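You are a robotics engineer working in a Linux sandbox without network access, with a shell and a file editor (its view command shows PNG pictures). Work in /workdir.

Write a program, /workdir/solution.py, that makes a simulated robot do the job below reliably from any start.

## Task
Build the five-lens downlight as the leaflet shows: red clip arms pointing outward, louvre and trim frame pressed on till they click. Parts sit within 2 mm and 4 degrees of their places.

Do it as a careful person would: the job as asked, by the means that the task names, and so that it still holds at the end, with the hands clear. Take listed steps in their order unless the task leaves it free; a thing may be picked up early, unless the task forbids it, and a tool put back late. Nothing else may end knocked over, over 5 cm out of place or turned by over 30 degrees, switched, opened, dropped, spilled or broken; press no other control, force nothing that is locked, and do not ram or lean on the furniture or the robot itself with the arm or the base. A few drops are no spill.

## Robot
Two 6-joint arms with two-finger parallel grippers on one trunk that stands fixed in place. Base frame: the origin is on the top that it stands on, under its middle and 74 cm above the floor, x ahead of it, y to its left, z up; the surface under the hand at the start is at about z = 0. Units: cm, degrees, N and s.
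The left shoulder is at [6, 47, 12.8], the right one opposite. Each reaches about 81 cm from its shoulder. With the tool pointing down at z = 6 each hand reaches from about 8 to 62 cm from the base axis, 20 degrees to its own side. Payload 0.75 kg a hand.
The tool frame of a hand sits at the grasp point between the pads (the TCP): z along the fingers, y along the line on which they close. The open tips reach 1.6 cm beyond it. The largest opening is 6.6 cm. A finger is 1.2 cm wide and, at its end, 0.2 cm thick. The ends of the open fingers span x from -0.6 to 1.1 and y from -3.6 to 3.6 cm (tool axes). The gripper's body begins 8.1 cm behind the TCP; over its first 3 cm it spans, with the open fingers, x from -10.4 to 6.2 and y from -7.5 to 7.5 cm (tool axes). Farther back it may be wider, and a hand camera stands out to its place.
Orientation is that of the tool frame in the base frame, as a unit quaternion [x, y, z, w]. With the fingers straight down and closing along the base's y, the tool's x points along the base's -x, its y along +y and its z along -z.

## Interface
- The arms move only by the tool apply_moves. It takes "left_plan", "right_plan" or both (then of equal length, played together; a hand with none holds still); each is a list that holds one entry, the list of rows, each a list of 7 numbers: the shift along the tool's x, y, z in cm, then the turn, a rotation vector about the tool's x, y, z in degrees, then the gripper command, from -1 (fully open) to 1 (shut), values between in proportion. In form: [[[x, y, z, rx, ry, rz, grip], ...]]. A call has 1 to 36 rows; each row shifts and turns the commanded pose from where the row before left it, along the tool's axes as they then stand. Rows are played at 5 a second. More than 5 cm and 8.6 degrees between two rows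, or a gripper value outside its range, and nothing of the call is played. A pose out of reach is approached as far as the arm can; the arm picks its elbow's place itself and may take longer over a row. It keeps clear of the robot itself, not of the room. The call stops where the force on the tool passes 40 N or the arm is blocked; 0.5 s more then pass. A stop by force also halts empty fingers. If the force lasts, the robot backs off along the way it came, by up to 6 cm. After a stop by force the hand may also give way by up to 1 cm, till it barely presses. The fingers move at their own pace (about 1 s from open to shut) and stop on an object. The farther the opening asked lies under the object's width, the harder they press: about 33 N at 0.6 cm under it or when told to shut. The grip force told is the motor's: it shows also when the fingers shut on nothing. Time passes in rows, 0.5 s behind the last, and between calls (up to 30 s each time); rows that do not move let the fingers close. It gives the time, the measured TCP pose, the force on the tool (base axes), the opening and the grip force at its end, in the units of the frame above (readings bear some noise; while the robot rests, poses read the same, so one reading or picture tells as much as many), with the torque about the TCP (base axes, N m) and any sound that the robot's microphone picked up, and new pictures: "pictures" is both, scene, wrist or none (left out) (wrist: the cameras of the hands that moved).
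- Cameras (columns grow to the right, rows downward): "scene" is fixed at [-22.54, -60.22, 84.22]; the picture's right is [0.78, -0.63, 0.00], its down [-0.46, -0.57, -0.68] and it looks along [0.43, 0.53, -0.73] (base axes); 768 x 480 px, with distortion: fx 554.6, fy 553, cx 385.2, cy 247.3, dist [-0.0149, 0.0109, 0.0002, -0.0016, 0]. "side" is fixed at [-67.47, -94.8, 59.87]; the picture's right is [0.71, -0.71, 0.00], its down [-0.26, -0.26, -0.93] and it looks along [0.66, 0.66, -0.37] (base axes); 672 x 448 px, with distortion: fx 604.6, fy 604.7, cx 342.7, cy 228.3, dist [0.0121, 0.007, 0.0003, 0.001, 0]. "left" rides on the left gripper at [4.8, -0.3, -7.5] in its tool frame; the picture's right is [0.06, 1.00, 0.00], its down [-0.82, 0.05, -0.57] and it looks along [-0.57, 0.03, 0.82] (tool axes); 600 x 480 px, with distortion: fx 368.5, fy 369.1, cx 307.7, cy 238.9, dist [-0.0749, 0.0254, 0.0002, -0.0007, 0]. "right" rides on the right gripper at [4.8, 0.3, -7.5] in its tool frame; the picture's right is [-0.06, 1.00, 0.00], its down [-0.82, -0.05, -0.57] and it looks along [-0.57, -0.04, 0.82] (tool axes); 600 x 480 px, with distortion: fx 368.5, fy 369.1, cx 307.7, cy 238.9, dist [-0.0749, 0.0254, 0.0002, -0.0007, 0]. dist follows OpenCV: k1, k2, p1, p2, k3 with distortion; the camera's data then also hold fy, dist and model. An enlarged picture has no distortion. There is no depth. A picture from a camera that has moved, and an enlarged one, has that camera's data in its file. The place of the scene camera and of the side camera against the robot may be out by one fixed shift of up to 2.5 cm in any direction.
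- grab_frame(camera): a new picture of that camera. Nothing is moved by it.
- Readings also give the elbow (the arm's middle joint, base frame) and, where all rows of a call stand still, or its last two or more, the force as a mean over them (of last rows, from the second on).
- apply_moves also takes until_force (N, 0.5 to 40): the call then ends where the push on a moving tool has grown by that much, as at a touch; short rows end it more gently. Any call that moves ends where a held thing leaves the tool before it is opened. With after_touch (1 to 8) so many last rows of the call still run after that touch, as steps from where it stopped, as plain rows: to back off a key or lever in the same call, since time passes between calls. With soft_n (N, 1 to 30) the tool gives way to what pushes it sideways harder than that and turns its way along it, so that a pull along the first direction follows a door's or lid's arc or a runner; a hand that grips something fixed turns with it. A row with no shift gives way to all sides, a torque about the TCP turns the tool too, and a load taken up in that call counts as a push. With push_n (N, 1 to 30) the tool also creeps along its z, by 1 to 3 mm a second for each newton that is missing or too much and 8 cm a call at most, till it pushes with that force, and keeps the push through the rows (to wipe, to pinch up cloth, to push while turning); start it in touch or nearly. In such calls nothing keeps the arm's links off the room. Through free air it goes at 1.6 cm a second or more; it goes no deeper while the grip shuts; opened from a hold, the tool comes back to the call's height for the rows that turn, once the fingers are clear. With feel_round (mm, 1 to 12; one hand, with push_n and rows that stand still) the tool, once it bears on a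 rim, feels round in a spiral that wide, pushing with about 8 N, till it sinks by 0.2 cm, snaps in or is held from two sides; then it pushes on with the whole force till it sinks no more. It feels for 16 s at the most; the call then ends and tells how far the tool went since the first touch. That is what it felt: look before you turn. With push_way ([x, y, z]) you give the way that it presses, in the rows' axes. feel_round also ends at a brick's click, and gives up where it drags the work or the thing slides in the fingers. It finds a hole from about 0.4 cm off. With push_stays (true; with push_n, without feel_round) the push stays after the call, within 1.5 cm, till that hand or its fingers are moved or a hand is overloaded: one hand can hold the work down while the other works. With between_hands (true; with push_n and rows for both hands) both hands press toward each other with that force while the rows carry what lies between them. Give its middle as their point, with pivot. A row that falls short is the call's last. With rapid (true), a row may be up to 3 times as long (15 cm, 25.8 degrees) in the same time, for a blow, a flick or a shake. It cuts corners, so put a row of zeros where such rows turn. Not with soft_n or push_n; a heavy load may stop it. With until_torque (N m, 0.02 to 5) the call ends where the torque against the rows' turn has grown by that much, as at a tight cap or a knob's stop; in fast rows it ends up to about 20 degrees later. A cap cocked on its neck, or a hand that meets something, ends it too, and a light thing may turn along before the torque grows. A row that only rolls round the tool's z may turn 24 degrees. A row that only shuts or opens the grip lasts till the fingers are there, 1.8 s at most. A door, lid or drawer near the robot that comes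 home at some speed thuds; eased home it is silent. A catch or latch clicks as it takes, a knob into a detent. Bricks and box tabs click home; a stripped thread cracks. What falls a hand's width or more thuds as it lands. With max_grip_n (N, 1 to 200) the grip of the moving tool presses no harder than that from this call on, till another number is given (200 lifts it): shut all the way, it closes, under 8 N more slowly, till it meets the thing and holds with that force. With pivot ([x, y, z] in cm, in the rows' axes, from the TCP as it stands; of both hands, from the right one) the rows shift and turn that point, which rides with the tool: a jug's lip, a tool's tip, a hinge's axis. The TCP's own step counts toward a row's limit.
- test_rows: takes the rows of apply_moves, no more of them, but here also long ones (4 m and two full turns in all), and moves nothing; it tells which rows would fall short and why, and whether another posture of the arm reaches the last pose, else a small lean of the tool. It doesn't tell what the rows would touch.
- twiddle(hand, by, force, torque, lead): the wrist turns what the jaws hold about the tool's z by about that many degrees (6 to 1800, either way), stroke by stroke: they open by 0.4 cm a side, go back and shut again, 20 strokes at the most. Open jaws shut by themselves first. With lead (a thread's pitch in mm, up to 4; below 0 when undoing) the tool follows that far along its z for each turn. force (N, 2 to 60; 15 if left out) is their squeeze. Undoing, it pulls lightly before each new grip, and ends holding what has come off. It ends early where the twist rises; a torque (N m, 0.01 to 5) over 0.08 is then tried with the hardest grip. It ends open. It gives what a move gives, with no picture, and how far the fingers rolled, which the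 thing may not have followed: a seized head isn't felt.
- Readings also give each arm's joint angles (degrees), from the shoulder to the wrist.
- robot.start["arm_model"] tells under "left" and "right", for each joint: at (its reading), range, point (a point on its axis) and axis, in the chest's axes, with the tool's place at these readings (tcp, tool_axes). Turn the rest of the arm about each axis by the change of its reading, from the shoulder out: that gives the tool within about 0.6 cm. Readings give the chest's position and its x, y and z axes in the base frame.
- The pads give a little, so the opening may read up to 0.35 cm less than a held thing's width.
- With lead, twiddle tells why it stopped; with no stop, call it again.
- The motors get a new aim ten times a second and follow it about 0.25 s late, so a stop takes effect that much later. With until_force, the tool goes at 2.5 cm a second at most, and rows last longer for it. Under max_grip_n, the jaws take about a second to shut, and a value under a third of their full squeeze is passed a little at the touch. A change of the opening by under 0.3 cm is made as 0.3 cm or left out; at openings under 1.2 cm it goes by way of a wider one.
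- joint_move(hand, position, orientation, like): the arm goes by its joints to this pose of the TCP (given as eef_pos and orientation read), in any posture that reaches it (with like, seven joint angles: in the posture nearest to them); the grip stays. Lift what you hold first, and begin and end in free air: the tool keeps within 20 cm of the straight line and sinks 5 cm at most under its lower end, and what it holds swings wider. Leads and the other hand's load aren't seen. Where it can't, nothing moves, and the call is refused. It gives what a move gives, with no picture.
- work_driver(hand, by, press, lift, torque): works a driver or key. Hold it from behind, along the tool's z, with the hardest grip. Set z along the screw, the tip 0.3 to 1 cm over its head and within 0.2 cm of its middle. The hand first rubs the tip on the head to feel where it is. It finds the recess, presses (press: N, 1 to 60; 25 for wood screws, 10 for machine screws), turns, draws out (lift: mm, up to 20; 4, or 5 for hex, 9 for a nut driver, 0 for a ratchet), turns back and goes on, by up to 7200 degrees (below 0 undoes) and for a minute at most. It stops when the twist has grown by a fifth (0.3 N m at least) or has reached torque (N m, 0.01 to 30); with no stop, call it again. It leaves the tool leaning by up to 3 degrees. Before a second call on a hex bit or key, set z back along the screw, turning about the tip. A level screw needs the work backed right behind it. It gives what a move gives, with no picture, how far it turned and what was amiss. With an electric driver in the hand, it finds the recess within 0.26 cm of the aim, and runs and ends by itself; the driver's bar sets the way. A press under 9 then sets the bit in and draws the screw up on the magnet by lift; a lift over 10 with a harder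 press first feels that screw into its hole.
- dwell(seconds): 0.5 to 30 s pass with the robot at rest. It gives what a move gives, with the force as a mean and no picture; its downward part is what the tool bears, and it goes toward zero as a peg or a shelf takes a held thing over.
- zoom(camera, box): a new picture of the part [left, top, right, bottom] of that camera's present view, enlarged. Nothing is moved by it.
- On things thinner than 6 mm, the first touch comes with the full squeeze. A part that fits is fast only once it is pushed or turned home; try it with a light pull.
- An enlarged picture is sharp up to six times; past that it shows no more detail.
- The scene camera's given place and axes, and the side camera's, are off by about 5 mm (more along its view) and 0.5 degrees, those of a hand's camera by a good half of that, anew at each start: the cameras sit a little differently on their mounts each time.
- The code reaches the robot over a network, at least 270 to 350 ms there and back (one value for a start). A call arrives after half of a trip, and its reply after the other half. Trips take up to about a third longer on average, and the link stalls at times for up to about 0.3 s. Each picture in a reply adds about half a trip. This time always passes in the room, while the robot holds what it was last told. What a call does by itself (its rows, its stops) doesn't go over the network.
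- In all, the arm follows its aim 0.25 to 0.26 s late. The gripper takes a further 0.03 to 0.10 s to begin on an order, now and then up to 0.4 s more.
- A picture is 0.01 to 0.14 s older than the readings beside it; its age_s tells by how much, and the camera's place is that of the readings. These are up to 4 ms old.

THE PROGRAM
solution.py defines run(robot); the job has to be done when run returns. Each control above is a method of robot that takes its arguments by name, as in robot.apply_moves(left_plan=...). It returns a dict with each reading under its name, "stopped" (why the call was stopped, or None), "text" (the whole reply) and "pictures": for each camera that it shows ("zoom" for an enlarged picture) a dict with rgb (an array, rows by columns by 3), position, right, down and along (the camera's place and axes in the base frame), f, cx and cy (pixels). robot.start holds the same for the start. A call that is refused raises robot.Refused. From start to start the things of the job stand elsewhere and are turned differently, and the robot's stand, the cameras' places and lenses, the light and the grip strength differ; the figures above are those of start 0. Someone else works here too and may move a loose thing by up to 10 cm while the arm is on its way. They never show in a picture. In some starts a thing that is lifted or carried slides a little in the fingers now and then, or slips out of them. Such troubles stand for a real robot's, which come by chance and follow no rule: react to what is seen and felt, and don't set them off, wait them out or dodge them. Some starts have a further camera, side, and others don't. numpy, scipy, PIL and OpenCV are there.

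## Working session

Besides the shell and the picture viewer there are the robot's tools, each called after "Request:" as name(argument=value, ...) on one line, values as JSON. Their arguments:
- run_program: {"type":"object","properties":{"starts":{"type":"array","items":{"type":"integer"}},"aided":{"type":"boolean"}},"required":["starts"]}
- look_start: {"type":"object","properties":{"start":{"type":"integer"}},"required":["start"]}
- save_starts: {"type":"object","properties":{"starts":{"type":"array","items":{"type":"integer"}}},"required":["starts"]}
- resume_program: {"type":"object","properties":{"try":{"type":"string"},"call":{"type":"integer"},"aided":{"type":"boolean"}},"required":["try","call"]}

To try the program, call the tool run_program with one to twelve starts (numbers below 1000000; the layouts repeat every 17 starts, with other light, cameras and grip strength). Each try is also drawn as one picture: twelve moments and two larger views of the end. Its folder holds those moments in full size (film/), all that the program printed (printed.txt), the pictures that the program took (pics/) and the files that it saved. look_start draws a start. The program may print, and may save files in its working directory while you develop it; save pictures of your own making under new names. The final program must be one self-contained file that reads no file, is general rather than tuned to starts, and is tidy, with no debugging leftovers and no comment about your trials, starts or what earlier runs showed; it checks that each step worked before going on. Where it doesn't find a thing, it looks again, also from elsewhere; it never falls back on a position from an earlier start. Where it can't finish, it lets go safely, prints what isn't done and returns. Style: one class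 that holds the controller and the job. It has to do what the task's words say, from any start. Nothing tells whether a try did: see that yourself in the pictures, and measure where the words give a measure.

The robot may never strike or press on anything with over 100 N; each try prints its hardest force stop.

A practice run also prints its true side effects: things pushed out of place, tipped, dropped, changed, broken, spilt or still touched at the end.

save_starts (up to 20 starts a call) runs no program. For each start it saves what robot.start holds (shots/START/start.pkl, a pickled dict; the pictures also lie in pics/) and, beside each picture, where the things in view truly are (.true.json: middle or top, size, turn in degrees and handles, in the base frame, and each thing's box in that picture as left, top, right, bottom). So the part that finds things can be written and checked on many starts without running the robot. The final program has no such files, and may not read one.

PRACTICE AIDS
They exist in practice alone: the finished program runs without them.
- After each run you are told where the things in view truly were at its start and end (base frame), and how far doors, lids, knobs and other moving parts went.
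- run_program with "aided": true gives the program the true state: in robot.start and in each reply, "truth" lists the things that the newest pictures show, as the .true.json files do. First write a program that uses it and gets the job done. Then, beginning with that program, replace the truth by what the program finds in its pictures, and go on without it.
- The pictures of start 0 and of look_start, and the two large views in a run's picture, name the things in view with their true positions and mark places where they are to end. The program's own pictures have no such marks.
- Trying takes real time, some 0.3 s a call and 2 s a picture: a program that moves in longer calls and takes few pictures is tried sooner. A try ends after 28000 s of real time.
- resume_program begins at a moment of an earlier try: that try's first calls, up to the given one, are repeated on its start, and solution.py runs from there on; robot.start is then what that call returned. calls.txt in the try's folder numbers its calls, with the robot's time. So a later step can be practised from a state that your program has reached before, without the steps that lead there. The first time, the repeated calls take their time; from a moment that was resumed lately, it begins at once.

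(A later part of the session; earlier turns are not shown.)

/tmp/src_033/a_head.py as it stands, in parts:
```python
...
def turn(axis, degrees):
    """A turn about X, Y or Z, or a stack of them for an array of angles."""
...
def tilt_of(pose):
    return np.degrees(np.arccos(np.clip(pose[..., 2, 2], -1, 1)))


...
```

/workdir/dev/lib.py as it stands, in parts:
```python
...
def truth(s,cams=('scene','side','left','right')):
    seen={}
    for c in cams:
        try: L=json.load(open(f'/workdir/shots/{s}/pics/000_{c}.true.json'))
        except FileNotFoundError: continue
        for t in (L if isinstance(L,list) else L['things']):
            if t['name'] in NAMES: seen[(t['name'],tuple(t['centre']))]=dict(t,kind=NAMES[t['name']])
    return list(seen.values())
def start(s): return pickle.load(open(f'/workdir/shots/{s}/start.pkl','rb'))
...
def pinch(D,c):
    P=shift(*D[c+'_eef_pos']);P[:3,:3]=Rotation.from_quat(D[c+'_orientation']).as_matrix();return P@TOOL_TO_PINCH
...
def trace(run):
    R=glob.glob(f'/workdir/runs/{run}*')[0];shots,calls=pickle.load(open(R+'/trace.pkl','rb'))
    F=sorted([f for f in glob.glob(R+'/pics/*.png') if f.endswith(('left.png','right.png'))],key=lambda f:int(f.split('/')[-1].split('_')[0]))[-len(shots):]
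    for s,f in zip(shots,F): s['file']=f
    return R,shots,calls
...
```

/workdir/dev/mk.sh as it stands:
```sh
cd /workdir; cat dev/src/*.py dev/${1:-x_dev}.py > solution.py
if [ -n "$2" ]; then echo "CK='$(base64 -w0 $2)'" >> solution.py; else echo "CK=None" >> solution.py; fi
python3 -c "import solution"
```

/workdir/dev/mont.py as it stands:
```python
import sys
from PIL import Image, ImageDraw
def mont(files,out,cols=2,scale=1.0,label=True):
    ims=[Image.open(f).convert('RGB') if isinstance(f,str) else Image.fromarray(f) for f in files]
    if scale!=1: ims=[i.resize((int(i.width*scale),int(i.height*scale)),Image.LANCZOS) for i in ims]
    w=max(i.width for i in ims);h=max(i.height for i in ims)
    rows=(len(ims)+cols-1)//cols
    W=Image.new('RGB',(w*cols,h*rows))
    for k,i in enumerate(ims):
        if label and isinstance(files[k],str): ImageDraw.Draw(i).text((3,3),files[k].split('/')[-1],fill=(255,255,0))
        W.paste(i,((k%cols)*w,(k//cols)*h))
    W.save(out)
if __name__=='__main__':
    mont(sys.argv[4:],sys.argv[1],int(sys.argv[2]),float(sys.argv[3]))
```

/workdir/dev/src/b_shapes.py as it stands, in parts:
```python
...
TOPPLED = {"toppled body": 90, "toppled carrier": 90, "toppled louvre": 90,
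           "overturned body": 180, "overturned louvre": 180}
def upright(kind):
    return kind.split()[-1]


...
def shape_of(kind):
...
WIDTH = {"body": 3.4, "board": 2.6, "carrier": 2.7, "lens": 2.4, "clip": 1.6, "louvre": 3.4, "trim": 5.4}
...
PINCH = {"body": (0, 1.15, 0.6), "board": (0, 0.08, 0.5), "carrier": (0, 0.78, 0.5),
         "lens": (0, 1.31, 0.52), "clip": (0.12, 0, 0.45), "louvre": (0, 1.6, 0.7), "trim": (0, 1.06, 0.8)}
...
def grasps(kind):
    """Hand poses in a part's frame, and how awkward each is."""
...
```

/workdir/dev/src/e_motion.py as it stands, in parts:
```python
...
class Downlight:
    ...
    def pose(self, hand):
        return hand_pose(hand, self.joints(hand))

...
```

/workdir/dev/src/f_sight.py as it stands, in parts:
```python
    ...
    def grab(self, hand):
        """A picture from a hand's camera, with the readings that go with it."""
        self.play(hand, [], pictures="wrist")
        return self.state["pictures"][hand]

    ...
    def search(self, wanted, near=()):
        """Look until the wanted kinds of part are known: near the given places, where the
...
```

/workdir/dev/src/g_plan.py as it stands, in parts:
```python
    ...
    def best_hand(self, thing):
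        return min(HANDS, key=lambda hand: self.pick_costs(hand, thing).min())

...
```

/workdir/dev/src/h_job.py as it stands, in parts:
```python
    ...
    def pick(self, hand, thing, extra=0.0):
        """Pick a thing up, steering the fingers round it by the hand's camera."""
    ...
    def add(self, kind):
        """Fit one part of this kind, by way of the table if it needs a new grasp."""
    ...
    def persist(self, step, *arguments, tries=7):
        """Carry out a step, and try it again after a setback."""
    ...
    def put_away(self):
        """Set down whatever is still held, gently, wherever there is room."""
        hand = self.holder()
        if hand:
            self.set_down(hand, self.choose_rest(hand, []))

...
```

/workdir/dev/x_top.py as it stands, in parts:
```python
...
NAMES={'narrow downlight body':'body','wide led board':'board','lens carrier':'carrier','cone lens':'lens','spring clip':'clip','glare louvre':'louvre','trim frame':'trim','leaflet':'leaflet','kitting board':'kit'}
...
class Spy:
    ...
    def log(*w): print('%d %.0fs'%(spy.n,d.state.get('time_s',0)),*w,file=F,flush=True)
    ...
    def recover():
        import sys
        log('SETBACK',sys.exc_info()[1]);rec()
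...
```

```bash
cd /workdir && cut -c1-190 runs/035_start77/log.txt
```

```text
5 437s calibrate 0.91 [ 0.17 -0.04  0.06 -0.29  0.04 -0.06]
9 444s calibrate 0.93 [ 0.25 -0.25  0.    0.07 -0.21  0.04]
41 549s grasp [-2.5  0.   2.2  0.   0.   0. ]
46 562s   track toppled body 0.88 [ 0.02  0.01  0.01  0.06 -0.16 -0.  ]
52 570s   track toppled body 0.86 [-0.02  0.03 -0.06  0.12  0.27 -0.03]
60 582s     refit 0.87 [-0.03 -0.26  0.03 -3.53  0.27 -0.23]
60 582s   hold 0.29 0.87 [-0.03 -0.26  0.03 -3.53  0.27 -0.23]
64 596s   hold 0.78 0.78 [-0.   -0.01 -0.    0.03  0.   -0.01]
84 638s SEEK True
88 648s grasp [0.  0.  0.9 0.  0.  0. ]
92 659s   track louvre 0.69 [ 0.04  0.06  0.02 -0.06 -0.16 -0.11]
96 665s   track louvre 0.76 [ 0.01  0.    0.   -0.01 -0.   -0.05]
102 673s     refit 0.9 [ 0.04  0.02  0.    0.52  0.09 -0.03]
102 673s   hold 0.75 0.9 [ 0.04  0.02  0.    0.52  0.09 -0.03]
102 673s TIP louvre 11.050509927779753
112 702s NOW [('louvre', array([ 21.64, -11.16,  -0.05]))] [([21.7, -11.2, 1.3], 0)]
112 702s SEEK True [([21.7, -11.2, 1.3], 0)]
116 713s grasp [0.   0.   0.28 0.   0.   0.  ]
122 723s   track carrier 0.97 [-0.03  0.09  0.   -0.31  0.16 -0.18]
126 728s   track carrier 0.93 [-0.    0.01 -0.01  0.01  0.15  0.  ]
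134 740s     refit 0.89 [ 0.02  0.    0.06 -0.56  0.05  0.06]
134 740s   hold 0.82 0.89 [ 0.02  0.    0.06 -0.56  0.05  0.06]
134 740s TIP carrier inf
134 740s tip failed the arm was stopped
134 740s SETBACK the arm was stopped
138 749s   hold 0.88 0.88 [-0.   -0.    0.    0.01  0.01 -0.01]
149 768s SEEK True [([21.7, -24.1, 0.7], 0)]
153 773s grasp [0.   0.   0.55 0.   0.   0.  ]
163 790s   track body 0.79 [-0.03  0.06 -0.04 -0.04  0.11 -0.14]
167 796s   track body 0.8 [ 0.03 -0.02 -0.01  0.14 -0.01  0.08]
175 807s     refit 0.72 [-0.    0.02  0.    0.54  0.1   0.08]
175 807s   hold 0.7 0.7 [-0.   -0.    0.    0.03  0.04  0.06]
175 807s TIP body inf
175 807s tip failed the arm was stopped
175 807s SETBACK the arm was stopped
179 816s     refit 0.69 [ 0.    0.02 -0.    0.54  0.02  0.  ]
179 816s   hold 0.69 0.69 [ 0.    0.   -0.    0.01  0.01  0.  ]
192 838s grasp [0.   0.   0.55 0.   0.   0.  ]
195 847s   track body 0.83 [ 0.03  0.05 -0.07  0.16  0.24 -0.05]
200 854s   track body 0.78 [ 0.02  0.01 -0.04  0.13  0.01  0.06]
208 866s     refit 0.7 [-0.    0.02 -0.    0.61  0.08 -0.26]
208 866s   hold 0.66 0.7 [-0.    0.02 -0.    0.61  0.08 -0.26]
208 866s TIP body 11.514291457064225
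218 893s NOW [('body', array([ 30.94, -38.28,   0.07]))] [([30.7, -38.5, 1.4], 0)]
218 893s SEEK True [([30.7, -38.5, 1.4], 0)]
222 904s grasp [0.  0.  0.9 0.  0.  0. ]
224 911s   track louvre 0.72 [-0.01  0.02  0.02 -0.15 -0.24 -0.09]
228 917s   track louvre 0.75 [-0.03 -0.   -0.01 -0.08  0.1  -0.08]
234 926s   hold 0.87 0.87 [ 0.    0.01  0.   -0.02  0.03  0.06]
234 926s TIP louvre 12.795010369285029
243 952s NOW [('louvre', array([15.53, -8.36, -0.01]))] [([15.5, -8.4, 1.3], 0)]
247 964s grasp [-2.5  0.   0.9  0.   0.   0. ]
249 970s   track louvre 0.71 [-0.05  0.04  0.01  0.02  0.23 -0.03]
253 976s   track louvre 0.7 [-0.03 -0.02 -0.   -0.04  0.1  -0.02]
260 984s REPLY stopped in row 6 (right hand): the held thing left the tool; the commanded pose is now the measured one ['stopped in row 6 (right hand): the held thing left the tool; the comm
261 988s tip failed the louvre is not in the fingers
261 988s SETBACK the louvre is not in the fingers
266 995s SEEK True [([15.8, -8.8, 1.3], 0)]
266 995s cpu 149
```

```bash
cd /workdir && cat > /tmp/w6.py <<'E'
exec(open('/workdir/dev/lib.py').read())
R,S,C=trace('035_start77')
for n,k,o,a in C:
    if (n in range(62,80) or n in range(102,112)) and 'right_eef_pos' in o: p=pinch(o,'right');print(n,k,o['time_s'],p[:3,3],round(tilt_of(p)),o['right_finger_gap'],o['right_wrist_force'],o['stopped'],[l for l in o['text'].split('\n') if 'heard' in l])
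E
python3 /tmp/w6.py
```

```text
62 apply_moves 592.9 [ 38.55 -10.08   9.46] 52 2.63 [0.5, 0.4, 1.8] None []
63 apply_moves 595.1 [38.37 -8.84  8.44] 56 2.63 [0.9, 1.6, 2.3] None []
64 apply_moves 596.1 [38.35 -8.84  8.42] 56 2.63 [0.9, 0.8, 0.8] None []
65 apply_moves 607.3 [38.24 -8.53  3.43] 57 2.63 [1.3, -0.1, 2.2] None []
66 apply_moves 608.6 [38.23 -8.48  3.22] 57 2.63 [-0.8, -0.7, 2.0] None []
67 apply_moves 609.8 [38.18 -8.55  2.91] 56 2.63 [-1.1, 0.5, 1.6] None []
68 apply_moves 611.0 [38.24 -8.52  2.5 ] 56 2.63 [-3.4, -6.3, 0.4] None []
69 apply_moves 612.3 [38.34 -8.4   2.37] 56 2.63 [-0.4, -1.2, 4.5] None []
70 apply_moves 613.6 [38.31 -8.43  2.25] 56 2.63 [0.5, 1.1, 2.4] None []
71 apply_moves 614.9 [38.29 -8.45  2.09] 56 2.63 [-3.2, -1.8, 6.1] None []
72 apply_moves 616.7 [38.27 -8.55  1.44] 55 2.41 [-0.8, 0.3, 1.2] None []
73 apply_moves 618.0 [38.24 -8.62  1.14] 55 2.3 [1.9, 2.0, 2.9] None []
74 apply_moves 619.2 [38.26 -8.59  1.13] 55 2.3 [-1.4, -4.5, 8.7] None []
75 apply_moves 620.5 [38.31 -8.53  1.12] 56 2.3 [-5.4, -3.7, 9.3] None []
76 apply_moves 621.8 [38.34 -8.51  1.12] 56 2.3 [-5.4, -6.3, 11.8] None []
77 apply_moves 623.1 [38.33 -8.5   1.13] 55 2.3 [-0.2, -3.1, 5.0] None []
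78 apply_moves 625.4 [38.7  -8.48  1.68] 56 3.64 [0.2, -1.6, 2.1] None []
79 apply_moves 628.6 [35.09 -8.69  2.96] 55 3.71 [2.8, 6.6, -5.0] None []
102 apply_moves 673.4 [ 21.69 -21.78   5.65] 2 3.31 [1.0, -0.8, -5.6] None []
104 apply_moves 682.4 [ 20.4  -11.67  11.09] 63 3.31 [0.6, 2.0, 2.5] None []
105 apply_moves 684.5 [ 21.76 -12.53   9.69] 63 3.31 [0.0, 0.9, 3.0] None []
106 apply_moves 686.5 [ 22.15 -12.47   2.9 ] 64 3.31 [0.7, 1.7, 4.3] None []
107 apply_moves 688.4 [ 22.14 -12.47   2.88] 64 4.43 [0.4, -1.1, 1.3] None []
108 apply_moves 692.1 [ 22.15 -16.84   5.47] 64 4.43 [3.3, 5.0, -5.3] None []
109 apply_moves 694.3 [ 22.08 -17.05  12.55] 64 4.43 [-0.5, 0.5, -5.0] None []
111 apply_moves 700.5 [ 19.49 -10.8   23.  ] 10 6.59 [-3.4, -7.7, -3.6] None []
```

View /workdir/runs/035_start77/film.png

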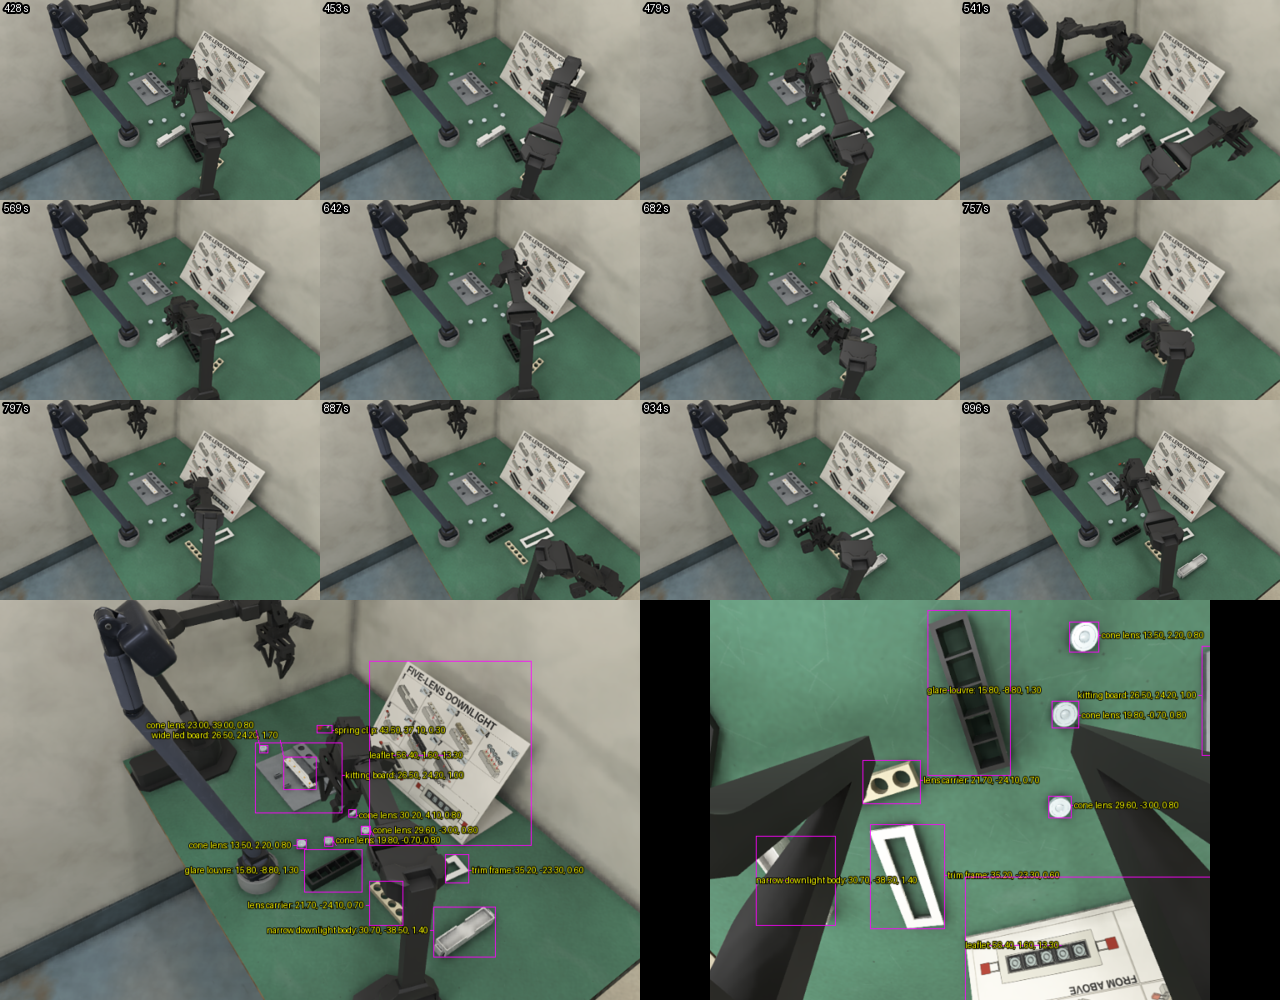

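```bash
cd /workdir && cp dev/x_dev.py dev/x_top.py; cat >> dev/x_top.py <<'E'
def HOOK(d):
    sub=d.set_up_body;d.fallen.add('body');d.state=dict(d.state,pictures=d.robot.grab_frame(camera='scene')['pictures'])
    def tr(kind): return [(t['centre'],t['tilt']) for t in d.state.get('truth',[]) if NAMES.get(t['name'])==kind]
    def tip(part):
        base=upright(part.kind);side=part.kind in TOPPLED;k='fake%d %s'%(side,base);hand=d.best_hand(part);was=part.kind
        TOPPLED[k]=-90*side;WIDTH[k]=2*shape_of(k).high[1];PINCH[k]=(0,shape_of(k).high[2]-.3,.9)
        grasp=None
        ts=d.take_stock
        part.kind=k;part.pose=part.pose@turn(Z,180*side);d.take_stock=lambda h:(d.grab(h),[])[1]
        pc=d.pick_costs
        def pc2(h,t,*a):
            c=pc(h,t,*a)
            if t is part and base=='body': c[:,np.abs(grasps(k)[0][:,0,3])<2]=np.inf
            return c
        d.pick_costs=pc2
        try: d.pick(hand,part);d.put_away()
        finally: d.take_stock=ts;d.pick_costs=pc;del TOPPLED[k];part.kind=was
        d.fallen.add(base);d.search([base],d.last_seen)
        d.log('NOW',[(t.kind,t.pose[:3,3]) for t in d.things if upright(t.kind)==base],tr(base))
    def get(kind): return next(t for t in d.things if upright(t.kind)==kind)
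    def first():
        d.set_up_body=sub
        for kind,n in (('body',1),('louvre',1),('carrier',1),('louvre',2)):
            for a in range(n):
                try: tip(get(kind))
                except Setback as e: d.log('tip failed',e);d.recover();d.put_away();d.search([kind],d.last_seen)
            d.log('SEEK',d.persist(d.seek,kind),tr(kind))
        raise SystemError
    d.set_up_body=first
E
sh dev/mk.sh x_top
```

```text
(no output)
```

Request:
resume_program(try="033_start77", call=139, aided=true)

```text
start 77: the program crashed; ended at 1894 s after 679 calls; force stops 0; side effects: none; picture: runs/036_start77/film.png
truly, at the start (base frame, cm): narrow downlight body middle [12.5, -20.2, 1.4], turned 30.0 degrees; wide led board middle [26.5, 24.2, 1.7], turned -90.0 degrees; lens carrier middle [22.2, -34.9, 0.7], turned -169.0 degrees; cone lens middle [23.0, 39.0, 0.8], turned -12.0 degrees; cone lens middle [29.6, -3.0, 0.8], turned -169.0 degrees; cone lens middle [30.2, 4.1, 0.8], turned -143.0 degrees; cone lens middle [13.5, 2.2, 0.8], turned 41.0 degrees; cone lens middle [19.8, -0.7, 0.8], turned -142.0 degrees; spring clip middle [43.5, 37.1, 0.3], turned 128.0 degrees; spring clip middle [39.7, 19.4, 0.3], turned -5.0 degrees; glare louvre middle [35.7, -9.8, 1.3], turned 161.0 degrees; trim frame middle [35.2, -23.3, 0.6], turned -6.0 degrees; kitting board middle [26.5, 24.2, 1.0], turned -90.0 degrees; leaflet middle [56.4, 1.6, 13.3], turned -88.0 degrees
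truly, at the end (base frame, cm): narrow downlight body middle [38.2, -40.3, 1.4], turned 49.0 degrees; wide led board middle [26.5, 24.2, 1.7], turned -90.0 degrees; lens carrier middle [18.9, -27.9, 0.7], turned 105.0 degrees; cone lens middle [23.0, 39.0, 0.8], turned -12.0 degrees; cone lens middle [29.6, -3.0, 0.8], turned -169.0 degrees; cone lens middle [30.2, 4.1, 0.8], turned -143.0 degrees; cone lens middle [13.5, 2.2, 0.8], turned 41.0 degrees; cone lens middle [19.8, -0.7, 0.8], turned -142.0 degrees; spring clip middle [43.5, 37.1, 0.3], turned 128.0 degrees; spring clip middle [39.7, 19.4, 0.3], turned -5.0 degrees; glare louvre middle [17.3, -14.7, 1.3], turned 29.0 degrees; trim frame middle [35.1, -23.5, 0.6], turned -5.0 degrees; kitting board middle [26.5, 24.2, 1.0], turned -90.0 degrees
Setback: the louvre could not be stood up.
Setback: the toppled louvre is not where it was.
Setback: the overturned louvre cannot be gripped as planned.
Setback: the overturned louvre cannot be gripped as planned.
Traceback (most recent call last):
  File "solution.py", line 2158, in run
    try: pr.runcall(d.build) if PROF else d.build()
                                          ~~~~~~~^^
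  File "solution.py", line 2088, in build
    self.persist(self.set_up_body)
    ~~~~~~~~~~~~^^^^^^^^^^^^^^^^^^
  File "solution.py", line 2070, in persist
    return step(*arguments)
  File "solution.py", line 2189, in first
    raise SystemError
SystemError
```

```bash
cd /workdir && cut -c1-190 runs/036_start77/log.txt
```

```text
5 436s calibrate 0.91 [ 0.17 -0.03  0.04 -0.29  0.07  0.14]
9 443s calibrate 0.93 [ 0.25 -0.25 -0.01  0.08 -0.24  0.08]
40 551s   track fake1 body 0.9 [ 0.17  0.1  -0.31  0.21 -0.28 -3.04]
41 551s grasp [2.5 0.  2.2 0.  0.  0. ]
43 555s   track fake1 body 0.9 [-0.02 -0.07 -0.05 -0.16  0.33 -0.04]
46 560s   track fake1 body 0.91 [ 0.    0.01 -0.04  0.08  0.1  -0.04]
54 571s     refit 0.86 [ 0.01  0.49  0.2   7.8  -0.14 -0.03]
54 571s   hold 0.3 0.86 [ 0.01  0.49  0.2   7.8  -0.14 -0.03]
57 579s   hold 0.86 0.86 [-0.    0.    0.    0.02 -0.    0.01]
71 601s NOW [('toppled body', array([ 36.8 , -39.13,   0.09]))] [([36.5, -39.1, 1.7], 90)]
75 608s grasp [  2.5   0.    2.2   0.    0.  180. ]
78 615s   track toppled body 0.86 [-0.05 -0.01 -0.03 -0.03 -0.21 -0.13]
82 621s   track toppled body 0.87 [ 0.01  0.01 -0.09  0.06 -0.45 -0.13]
89 631s     refit 0.84 [-0.05 -0.14  0.05 -1.42 -0.12 -0.11]
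89 631s   hold 0.43 0.84 [-0.05 -0.14  0.05 -1.42 -0.12 -0.11]
92 641s   hold 0.75 0.75 [ 0.   -0.01 -0.    0.06  0.01  0.  ]
111 680s SEEK True [([38.0, -40.4, 1.4], 0)]
114 690s   track fake0 louvre 0.71 [-0.    0.03 -0.11 -0.28  0.47 -2.27]
115 690s grasp [0.  0.  1.4 0.  0.  0. ]
120 698s   track fake0 louvre 0.72 [ 0.   -0.01  0.02  0.36 -0.19 -0.12]
124 704s   track fake0 louvre 0.73 [-0.03 -0.01  0.01 -0.18  0.1   0.  ]
131 714s     refit 0.8 [-0.01 -0.02  0.02 -0.79  0.05 -0.2 ]
131 714s   hold 0.71 0.8 [-0.01 -0.02  0.02 -0.79  0.05 -0.2 ]
135 725s   hold 0.78 0.78 [ 0.   -0.   -0.    0.    0.01 -0.  ]
152 752s NOW [('toppled louvre', array([ 21.43, -17.12,  -0.13]))] [([21.1, -17.2, 1.7], 90)]
156 766s grasp [0.  0.  2.2 0.  0.  0. ]
159 776s   track toppled louvre 0.89 [-0.06 -0.01  0.    0.1   0.27 -0.05]
165 784s   track toppled louvre 0.93 [ 0.02 -0.01  0.02  0.25  0.08 -0.  ]
173 796s     refit 0.9 [-0.01  0.03 -0.01 -0.3  -0.13  0.03]
173 796s   hold 0.63 0.9 [-0.01  0.03 -0.01 -0.3  -0.13  0.03]
176 803s   hold 0.85 0.85 [ 0.    0.   -0.01 -0.01 -0.05  0.02]
190 834s SEEK True [([23.9, -14.6, 1.3], 0)]
193 844s   track fake0 carrier 0.97 [ 0.32  0.08  0.07 -0.1  -0.19 -0.13]
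194 844s grasp [  0.    0.    0.1   0.    0.  180. ]
197 849s   track fake0 carrier 0.96 [-0.   -0.06  0.02  0.09 -0.11 -0.04]
200 853s   track fake0 carrier 0.94 [ 0.02 -0.01 -0.02  0.23 -0.2  -0.07]
207 864s   hold 0.86 0.86 [ 0.01 -0.01  0.01  0.02 -0.05  0.1 ]
210 870s   hold 0.86 0.86 [ 0.01 -0.01  0.    0.02 -0.01 -0.02]
224 892s NOW [('carrier', array([ 18.44, -27.18,  -0.03]))] [([18.7, -27.2, 0.7], 0)]
224 892s SEEK True [([18.7, -27.2, 0.7], 0)]
227 905s   track fake0 louvre 0.71 [ 0.07 -0.03 -0.06 -0.09 -0.17 -0.43]
228 905s grasp [  0.    0.    1.4   0.    0.  180. ]
231 910s   track fake0 louvre 0.72 [ 0.06  0.    0.01  0.31 -0.03 -0.11]
233 913s   track fake0 louvre 0.73 [ 0.03  0.01 -0.01 -0.1   0.    0.03]
241 925s     refit 0.84 [ 0.03  0.01 -0.01  0.53 -0.1   0.11]
241 925s   hold 0.78 0.84 [ 0.03  0.01 -0.01  0.53 -0.1   0.11]
244 933s   hold 0.78 0.78 [-0.   -0.   -0.    0.   -0.   -0.01]
260 961s NOW [('toppled louvre', array([ 16.66, -14.12,   0.07]))] [([16.9, -14.1, 1.7], 90)]
263 973s   track fake1 louvre 0.91 [-0.17  0.12 -0.08  0.06  0.34 -0.08]
264 973s grasp [0.  0.  2.2 0.  0.  0. ]
266 976s   track fake1 louvre 0.96 [-0.04  0.03  0.01 -0.46  0.81 -0.  ]
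269 981s   track fake1 louvre 0.98 [-0.03  0.02 -0.02 -0.18 -0.11 -0.07]
277 992s     refit 0.81 [-0.01 -0.1   0.   -1.15  0.11 -0.2 ]
277 992s   hold 0.52 0.81 [-0.01 -0.1   0.   -1.15  0.11 -0.2 ]
280 999s   hold 0.84 0.84 [ 0.   -0.   -0.    0.   -0.03 -0.01]
302 1038s NOW [('overturned louvre', array([ 26.27, -43.91,  -0.04]))] [([26.3, -44.0, 1.3], 180)]
306 1050s grasp [0.  0.  1.4 0.  0.  0. ]
310 1061s   track overturned louvre 0.69 [-0.01 -0.07  0.06  0.13 -0.06 -0.11]
313 1065s   track overturned louvre 0.65 [ 0.03  0.02  0.01  0.11  0.12 -0.01]
321 1077s     refit 0.72 [-0.02 -0.01  0.02 -0.73  0.12 -0.13]
321 1077s   hold 0.62 0.72 [-0.02 -0.01  0.02 -0.73  0.12 -0.13]
324 1086s     refit 0.73 [-0.34  0.02 -0.41  0.56  1.83  0.02]
324 1086s   hold 0.15 0.73 [-0.34  0.02 -0.41  0.56  1.83  0.02]
344 1126s grasp [  0.    0.    2.2   0.    0.  180. ]
349 1136s   track toppled louvre 0.95 [ 0.08 -0.12 -0.02 -0.3   0.35 -0.04]
351 1139s   track toppled louvre 0.97 [ 0.01 -0.03  0.01 -0.08 -0.01 -0.19]
357 1148s     refit 0.88 [ 0.03 -0.15  0.03 -1.87  0.01 -0.07]
357 1148s   hold 0.44 0.88 [ 0.03 -0.15  0.03 -1.87  0.01 -0.07]
361 1160s   hold 0.73 0.73 [ 0.   -0.    0.   -0.   -0.02  0.05]
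387 1222s grasp [0.  0.  1.4 0.  0.  0. ]
389 1231s   track overturned louvre 0.8 [-0.04 -0.   -0.   -0.04 -0.01 -0.08]
393 1237s   track overturned louvre 0.74 [-0.05  0.03  0.    0.16  0.09 -0.08]
401 1248s     refit 0.72 [-0.   -0.01  0.02 -0.5   0.04 -0.06]
401 1248s   hold 0.69 0.69 [-0.    0.01  0.01 -0.04  0.03 -0.03]
404 1254s     refit 0.73 [ 0.04 -0.02  0.01 -0.52 -0.1   0.  ]
404 1254s   hold 0.63 0.63 [ 0.01  0.   -0.   -0.01 -0.03  0.01]
424 1295s grasp [  0.    0.    2.2   0.    0.  180. ]
428 1307s   track toppled louvre 0.97 [ 0.07 -0.03  0.05  0.6  -0.59 -0.1 ]
430 1310s   track toppled louvre 0.97 [ 0.03 -0.06 -0.03 -0.33 -0.04 -0.09]
438 1322s     refit 0.92 [ 0.04 -0.08 -0.02 -0.65 -0.07  0.78]
438 1322s   hold 0.47 0.92 [ 0.04 -0.08 -0.02 -0.65 -0.07  0.78]
441 1331s     refit 0.77 [ 0.01 -0.   -0.   -0.05  0.08 -0.25]
441 1331s   hold 0.7 0.7 [-0.   -0.   -0.    0.01  0.01 -0.08]
454 1356s SETBACK the louvre could not be stood up
461 1371s grasp [  0.    0.    1.4   0.    0.  180. ]
463 1379s   track overturned louvre 0.78 [ 0.04 -0.07  0.02  0.05  0.03 -0.14]
467 1384s   track overturned louvre 0.76 [ 0.05 -0.03  0.02  0.05 -0.24  0.04]
476 1397s     refit 0.72 [-0.03 -0.    0.01  0.21  0.04 -0.28]
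476 1397s   hold 0.64 0.72 [-0.03 -0.    0.01  0.21  0.04 -0.28]
479 1408s     refit 0.65 [-0.    0.    0.    0.04 -0.01  0.03]
479 1408s   hold 0.64 0.64 [-0.   -0.   -0.    0.   -0.    0.01]
498 1452s grasp [  0.    0.    2.2   0.    0.  180. ]
501 1462s   track toppled louvre 0.96 [ 0.03 -0.06 -0.06  0.28  0.15 -0.11]
504 1466s   track toppled louvre 0.97 [ 0.   -0.04  0.01 -0.08 -0.03 -0.09]
512 1478s     refit 0.79 [ 0.01 -0.33 -0.05 -5.06  0.66 -0.03]
512 1478s   hold 0.2 0.79 [ 0.01 -0.33 -0.05 -5.06  0.66 -0.03]
515 1489s   hold 0.73 0.73 [ 0.   -0.    0.    0.   -0.01  0.05]
534 1536s   track toppled louvre 0.74 [-0.06 -0.07 -0.04  0.03 -0.05  1.36]
535 1536s grasp [  0.    0.    2.2   0.    0.  180. ]
538 1545s   track toppled louvre 0.33 [-0.44 -0.01  0.83 -0.03  0.   -1.77]
538 1545s SETBACK the toppled louvre is not where it was
542 1556s SETBACK the overturned louvre cannot be gripped as planned
544 1570s SETBACK the overturned louvre cannot be gripped as planned
576 1675s grasp [0.  0.  1.4 0.  0.  0. ]
580 1685s   track overturned louvre 0.8 [ 0.   -0.    0.    0.01  0.01  0.04]
584 1690s   track overturned louvre 0.74 [-0.01  0.03  0.01  0.05  0.15 -0.  ]
592 1702s     refit 0.74 [-0.01 -0.02 -0.   -0.89 -0.05 -0.19]
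592 1702s   hold 0.67 0.74 [-0.01 -0.02 -0.   -0.89 -0.05 -0.19]
595 1708s     refit 0.73 [ 0.05 -0.01 -0.01 -0.37 -0.21  0.09]
595 1708s   hold 0.54 0.73 [ 0.05 -0.01 -0.01 -0.37 -0.21  0.09]
613 1748s grasp [  0.    0.    2.2   0.    0.  180. ]
615 1755s   track toppled louvre 0.94 [ 0.08  0.02 -0.    0.35 -0.01 -0.13]
617 1758s   track toppled louvre 0.88 [ 0.02  0.02  0.02  0.27 -0.01  0.06]
624 1769s     refit 0.8 [-0.03  0.12  0.02  2.4  -0.13 -0.07]
624 1769s   hold 0.67 0.8 [-0.03  0.12  0.02  2.4  -0.13 -0.07]
627 1777s     refit 0.68 [-0.   -0.    0.   -0.02 -0.15  0.02]
627 1777s   hold 0.67 0.67 [ 0.   -0.    0.    0.   -0.03  0.01]
647 1822s grasp [  0.    0.    2.2   0.    0.  180. ]
650 1831s   track toppled louvre 0.95 [ 0.02 -0.03  0.03  0.36  0.03 -0.09]
653 1835s   track toppled louvre 0.96 [ 0.02 -0.06 -0.02 -0.28 -0.19  0.02]
661 1848s     refit 0.87 [0.03 0.15 0.05 2.26 0.08 0.21]
661 1848s   hold 0.53 0.87 [0.03 0.15 0.05 2.26 0.08 0.21]
664 1858s     refit 0.69 [-0.02  0.06  0.03  1.09 -0.17 -0.15]
664 1858s   hold 0.58 0.58 [ 0.    0.    0.   -0.   -0.02 -0.07]
679 1894s SEEK True [([17.3, -14.7, 1.3], 0)]
679 1894s cpu 385
```

```bash
cd /workdir && sh dev/mk.sh && rm -rf /tmp/src_037 && cp -r dev/src /tmp/src_037 && python3 - <<'E'
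exec(open('/workdir/dev/lib.py').read())
for t in truth(2): print(t['kind'],t['centre'],t['yaw'],t['tilt'])
D=start(2);print(D['arm_model']['left'])
print({k:v for k,v in D.items() if k not in('pictures','arm_model','text')})
print(D['text'])
E
```

```text
body [15.1, 2.0, 1.4] -94.0 0
board [16.5, 24.2, 1.7] -90.0 0
carrier [18.3, -16.0, 0.7] 61.0 0
lens [18.1, 36.0, 0.9] -165.0 58
lens [29.3, 19.0, 0.8] 142.0 0
lens [35.6, 30.4, 0.8] 46.0 0
lens [7.5, 0.8, 0.8] 128.0 0
lens [-9.4, 3.7, 0.8] 120.0 0
clip [21.7, -4.7, 0.3] 12.0 31
clip [31.1, 1.1, 0.3] -15.0 31
louvre [-9.7, -12.5, 1.3] -121.0 0
trim [34.6, -28.9, 0.6] 27.0 0
kit [16.5, 24.2, 1.0] -90.0 0
{'at': [4.06, -13.79, 0.0, 94.76, -0.12, 100.11, 3.94], 'range': [[-175.0, 175.0], [-104.0, 70.0], [0.0, 0.0], [2.0, 178.0], [-175.0, 175.0], [-105.0, 126.0], [-175.0, 175.0]], 'point': [[6.0, 47.0, -4.8], [6.0, 47.0, 0.0], [6.0, 47.0, 0.0], [4.64, 47.1, 30.56], [24.34, 45.7, 33.7], [34.19, 45.0, 35.27], [33.99, 45.04, 24.79]], 'axis': [[0.0, 0.0, -1.0], [0.0707, 0.9975, 0.0], [0.0, 0.0, 0.0], [0.0707, 0.9975, 0.0], [-0.9851, 0.0699, -0.1569], [0.0704, 0.9975, 0.002], [0.0188, -0.0033, 0.9998]], 'slides': [False, False, False, False, False, False, False], 'tcp': [33.82, 45.07, 15.3], 'tool_axes': [[-0.9998, 0.0008, 0.018], [0.0009, 1.0, 0.0033], [-0.018, 0.0033, -0.9998]]}
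{'stopped': None, 'time_s': 0.0, 'left_eef_pos': [33.82, 45.05, 28.09], 'left_orientation': [0.0, 1.0, 0.002, -0.009], 'left_wrist_force': [0.7, -0.1, 0.0], 'left_torque': [-0.02, 0.02, 0.02], 'left_finger_gap': 6.59, 'left_grasp_force': 0.1, 'left_joint angles': [4.1, -13.8, 0.0, 94.8, -0.1, 100.1, 3.9], 'left_elbow': [4.59, 47.11, 43.4], 'right_eef_pos': [39.45, -47.07, 20.21], 'right_orientation': [0.003, 1.0, -0.001, -0.01], 'right_wrist_force': [-0.3, -0.4, -0.6], 'right_torque': [0.0, 0.0, -0.01], 'right_finger_gap': 6.59, 'right_grasp_force': 0.0, 'right_joint angles': [0.0, -3.7, 0.0, 99.3, -0.1, 85.5, 0.2], 'right_elbow': [10.0, -46.99, 43.1], 'chest position': [-0.0, -0.0, 12.78], 'chest axes': [[1.0, 0.0, 0.0], [0.0, 1.0, 0.0], [0.0, 0.0, 1.0]]}
time_s: 0.0
left_eef_pos: [33.82, 45.05, 28.09]
left_orientation: [0.0, 1.0, 0.002, -0.009]
left_wrist_force: [0.7, -0.1, 0.0]
left_torque: [-0.02, 0.02, 0.02]
left_finger_gap: 6.59
left_grasp_force: 0.1
left_joint angles: [4.1, -13.8, 0.0, 94.8, -0.1, 100.1, 3.9]
left_elbow: [4.59, 47.11, 43.4]
right_eef_pos: [39.45, -47.07, 20.21]
right_orientation: [0.003, 1.0, -0.001, -0.01]
right_wrist_force: [-0.3, -0.4, -0.6]
right_torque: [0.0, 0.0, -0.01]
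right_finger_gap: 6.59
right_grasp_force: 0.0
right_joint angles: [0.0, -3.7, 0.0, 99.3, -0.1, 85.5, 0.2]
right_elbow: [10.0, -46.99, 43.1]
chest position: [-0.0, -0.0, 12.78]
chest axes: [[1.0, 0.0, 0.0], [0.0, 1.0, 0.0], [0.0, 0.0, 1.0]]
```

View /workdir/shots/2/pics/000_scene.png

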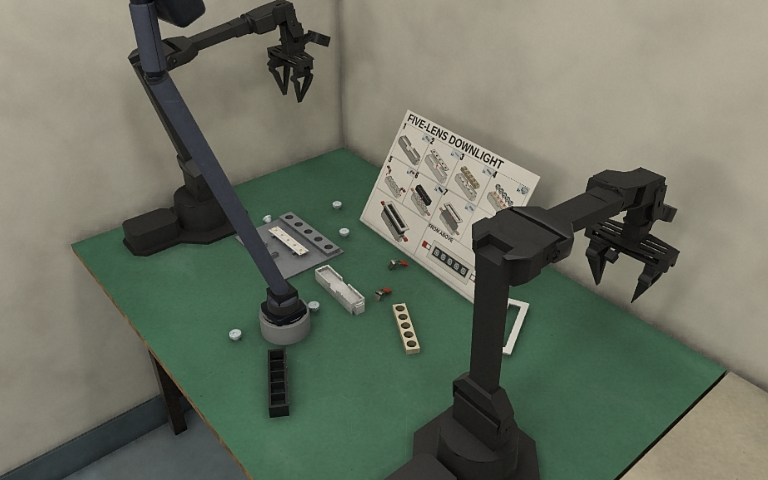

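```bash
cd /workdir && cat dev/x_mast.py | cut -c1-220 | tail -40; echo ------; cat dev/x_flip.py | cut -c1-220 | tail -40; ls -d runs/*start2; for r in runs/*start2; do echo == $r; head -c 1800 $r/printed.txt; done
```

```text
import pickle,re
np.set_printoptions(precision=1,suppress=True,linewidth=170)
def run(robot):
    d=Downlight(robot);h='right'
    d.travel(h,standing(25,-35,200,22));start=posture(h,d.aim[h])
    def test(qs):
        try: t=robot.test_rows(right_plan=[d.rows(h,list(hand_pose(h,np.array(qs))))])['text']
        except robot.Refused as e: return 'REFUSED '+str(e)
        m=re.search(r'short: row ([\d, ]+)\((.*)',t)
        if not m: return t
        r=[int(x) for x in m[1].split(',')]
        return 'bad waist %s | %s'%([round(float(qs[k-1][0]),1) for k in (r[0],r[-1])],m[2][:150])+' n=%d'%len(r)
    for sign in(1,-1):
      for a2,a3 in((-75,50),(-60,45),(-45,40),(-30,30),(-15,20),(0,10),(15,-10),(30,-40),(45,-75),(60,-80))[::1 if sign>0 else 3]:
        q0=np.array([sign*68,a2,a3,0,70,0.])
        qs=list(np.linspace(start,q0,7)[1:])+[q0+[sign*w,0,0,0,0,0] for w in np.r_[np.arange(2,16,1.),np.arange(16,64,3.)]]
        print(sign,a2,a3,test(qs))
    for P in(standing(-9.7,-22,120,12),standing(-12,-35,120,15),standing(-18,-47,180,15),standing(3,-23,120,12),standing(-9.7,-12.5,120,10)):
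        T=P@inv(TOOL_TO_PINCH)
        try:
            d.state=robot.joint_move(hand=h,position=list(map(float,T[:3,3])),orientation=list(map(float,Rotation.from_matrix(T[:3,:3]).as_quat())))
            print('jm',posture(h,P),d.state['right_joint angles'],d.state['right_eef_pos'],d.state['stopped'])
        except robot.Refused as e: print('jm',posture(h,P),'REFUSED',e)
------

np.set_printoptions(precision=1,suppress=True,linewidth=190)
def run(robot):
    d=Downlight(robot)
    def test(h,Q,tag):
        rows=d.rows(h,Q)
        try: t=robot.test_rows(**{h+'_plan':[rows]})['text']
        except robot.Refused as e: t='REFUSED '+str(e)
        m=re.search(r'\(row (\d+):.*',t,re.S)
        print(tag,h,(Q[int(m.group(1))-1],m.group(0)[:170]) if m else t[:100])
    for h,s in (('right',-1),('left',1)):
        q=d.joints(h)
        Q=[np.r_[s*w,q[1:]] for w in (15,30,45)+tuple(np.arange(52,72,0.7))]
        test(h,Q,'outward')
        for w,r in ((40,160),(40,-160),(58,160),(62,160),(62,-160),(64,160)):
            end=np.array([s*w,-100,-60,r,110,0.])
            mid=np.array([s*30,-100,-50,r,90,0.])
            Q=list(np.linspace(q,mid,28)[1:])+list(np.linspace(mid,end,9)[1:])
            test(h,Q,f'flip {w} {r}')
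runs/012_start2
runs/013_start2
runs/014_start2
runs/031_start2
== runs/012_start2
park left True 2.3
park right True 4.6
left (38, 33) 79 True 7.7 [-22.47   1.71  -8.01  -6.39 112.3  -23.83] [-0.08  0.2  -0.07  0.53  0.14 -0.31] None
left (34, 8) 56 True 11.4 [-52.55  33.6  -55.71 -15.05 122.14 -59.7 ] [ 0.2   0.07 -0.26  0.83 -0.32  0.11] None
left (8, 8) 58 False 11.4 [-52.55  33.6  -55.71 -15.05 122.14 -59.7 ] [ 0.2   0.07 -0.26  0.83 -0.32  0.11] None
left (12, 28) 30 True 21.8 [-61.39  -5.2    4.47  -9.38 121.54 -19.98] [ 0.33 -0.27 -0.3   0.82 -0.75  0.57] None
right (38, 33) 82 True 28.5 [ 22.24   1.35  -7.4    6.47 111.77  23.81] [-0.1  -0.3  -0.18 -0.34 -0.09  0.05] None
right (34, 8) 56 True 32.1 [ 52.64  32.79 -54.03  14.44 121.28  59.43] [ 0.17 -0.21 -0.42 -1.07 -0.67 -0.19] None
right (8, 8) 66 False 32.1 [ 52.64  32.79 -54.03  14.44 121.28  59.43] [ 0.17 -0.21 -0.42 -1.07 -0.67 -0.19] None
right (12, 28) 85 True 43.5 [ 73.46 -25.83  19.43  -1.65 113.77  -1.44] [ 0.14  0.1  -0.17 -0.71 -1.06 -0.36] None
== runs/013_start2
[-4.79 15.65  1.  ] 1.0 left hand would fall short: row 7, 8, 9, 10, 11, 12, 13, 14, 15, 16, 17, 18, 19, 20, 21, 22, 23, 24, 25, 26, 27, 28, 29 (row 7: the arm would meet the robot's body; short by 0.6 cm and 1.0 degrees; no
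[16.7  13.74 28.  ] 2.0 every row is in reach
[-10.54  21.1    1.  ] 2.0 left hand would fall short: row 5, 6, 7, 8, 9, 10, 11, 12, 13, 14, 15, 16, 17, 18, 19, 20, 21, 22, 23, 24, 25, 26, 27, 28, 29 (row 5: the arm would meet the robot's body; short by 0.4 cm and 1.0 degre
[ 5.2 15.3 16. ] 2.0 left hand would fall short: row 8, 9, 10, 11, 12, 13, 14, 15, 16, 17, 18, 19, 20, 21, 22, 23, 24, 25, 26, 27, 28, 29 (row 8: the arm would meet the robot's body; short by 0.3 cm and 2.0 degrees; no cl
[-14.65   7.86   1.  ] -2.7 left hand would fall short: row 6, 7, 8, 9, 10, 11, 12, 13, 14, 15, 16, 17, 18, 19, 20, 21, 22, 23, 24, 25, 26, 27, 28, 29 (row 6: the arm would meet the robot's body; short by 1.0 cm and 1.0 degrees;
[ 5.81 17.58 28.  ] 2.0 left hand would fall short: row 12, 13, 14, 15, 16, 17, 18, 19, 20, 21, 22, 23, 24, 25, 26, 27, 28, 29 (row 12: the arm would meet the robot's body; short by 0.5 cm and 2.0 degrees; no clear posture r
[12.56  7.28 28.  ] 2.0 left hand would fall short: row 10, 11, 12, 13, 14, 15, 16, 17, 18, 19, 20, 21, 22, 23, 24, 25, 26, 27, 28, 29 (row 10: the arm would meet the robot's body; short by 0.7 cm and 2.0 degrees; no clear p
== runs/014_start2
1 -75 50 bad waist [68.0, 73.0] | row 6: the arm would meet the robot's body; short by 0.6 cm and 3.0 degrees; another posture of the arm reaches the last pose) n=5
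1 -60 45 bad waist [76.0, 129.0] | row 13: the arm would meet the robot's body; short by 0.3 cm and 1.0 degrees; no clear posture reaches the last pose from here; it does with the tool  n=24
1 -45 40 bad waist [77.0, 129.0] | row 14: the arm would meet the robot's body; short by 0.5 cm and 1.0 degrees; no clear posture reaches the last pose from here) n=23
1 -30 30 bad waist [77.0, 129.0] | row 14: the arm would meet the robot's body; short by 0.5 cm and 1.0 degrees; no clear posture reaches the last pose from here) n=23
1 -15 20 bad waist [77.0, 129.0] | row 14: the arm would meet the robot's body; short by 0.4 cm and 1.0 degrees; no clear posture reaches the last pose from here) n=23
1 0 10 bad waist [77.0, 129.0] | row 14: the arm would meet the robot's body; short by 0.4 cm and 1.0 degrees; no clear posture reaches the last pose from here) n=23
1 15 -10 bad waist [77.0, 129.0] | row 14: the arm would meet the robot's body; short by 0.4 cm and 1.0 degrees; no clear posture reaches the last pose from here) n=23
1 30 -40 bad waist [77.0, 129.0] | row 14: the arm would meet the robot's body; short by 0.5 cm and 1.0 degrees; no clear posture reaches the last pose from here) n=23
1 45 -75 bad waist [77.0, 129.0] | row 14: the arm would meet the robot's body; short by 0.7 cm and 1.0 degrees; no clear posture reaches the last pose from here) n=23
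1 60 -80 bad waist [77.0, 129.0] | row 14: the arm would meet the robot's body; short by 0.4 cm and 0.0 degrees; no clear posture reaches the last pose from here) n=23
-1 -75 50 bad waist [-68.0, -74.0] | row 6: the arm would meet the robot's body; short by 1.5 cm and 6== runs/031_start2
outward right (array([-66. ,  -3.8,   9.5,  -0.1,  85.5,   0.3]), "(row 24: the arm would meet the robot's body; short by 0.4 cm and 1.0 degrees; no clear posture reaches the last pose from here; it does with the tool turned by [-5.0, 14")
flip 40 160 right (array([-12.3, -43. , -14.8,  65.1,  87.3,   0.2]), "(row 11: the arm can't take that pose from this posture; short by 1.5 cm and 2.0 degrees; no clear posture reaches the last pose from here)")
flip 40 -160 right (array([-12.3, -43. , -14.8, -65.3,  87.3,   0.2]), "(row 11: the arm can't take that pose from this posture; short by 1.1 cm and 1.0 degrees; no clear posture reaches the last pose from here)")
flip 58 160 right (array([-12.3, -43. , -14.8,  65.1,  87.3,   0.2]), "(row 11: the arm can't take that pose from this posture; short by 1.5 cm and 2.0 degrees; no clear posture reaches the last pose from here)")
flip 62 160 right (array([-12.3, -43. , -14.8,  65.1,  87.3,   0.2]), "(row 11: the arm can't take that pose from this posture; short by 1.5 cm and 2.0 degrees; no clear posture reaches the last pose from here)")
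flip 62 -160 right (array([-12.3, -43. , -14.8, -65.3,  87.3,   0.2]), "(row 11: the arm can't take that pose from this posture; short by 1.1 cm and 1.0 degrees; no clear posture reaches the last pose from here)")
flip 64 160 right (array([-12.3, -43. , -14.8,  65.1,  87.3,   0.2]), "(row 11: the arm can't take that pose from this posture; short by 1.5 cm and 2.0 degrees; no clear posture reaches the last pose from here)")
outward left (array([ 66. , -13.9,   4.9,   0.2, 100. ,  -4.1]), "(row 24: the arm would meet the robot's body; short by 0.5 cm and 1.0 degrees; no clear posture reaches the last pose from here; it does with the tool turned by [4.0, 15.")
flip 40 160 left (array([  8.5, -45.8, -1
```

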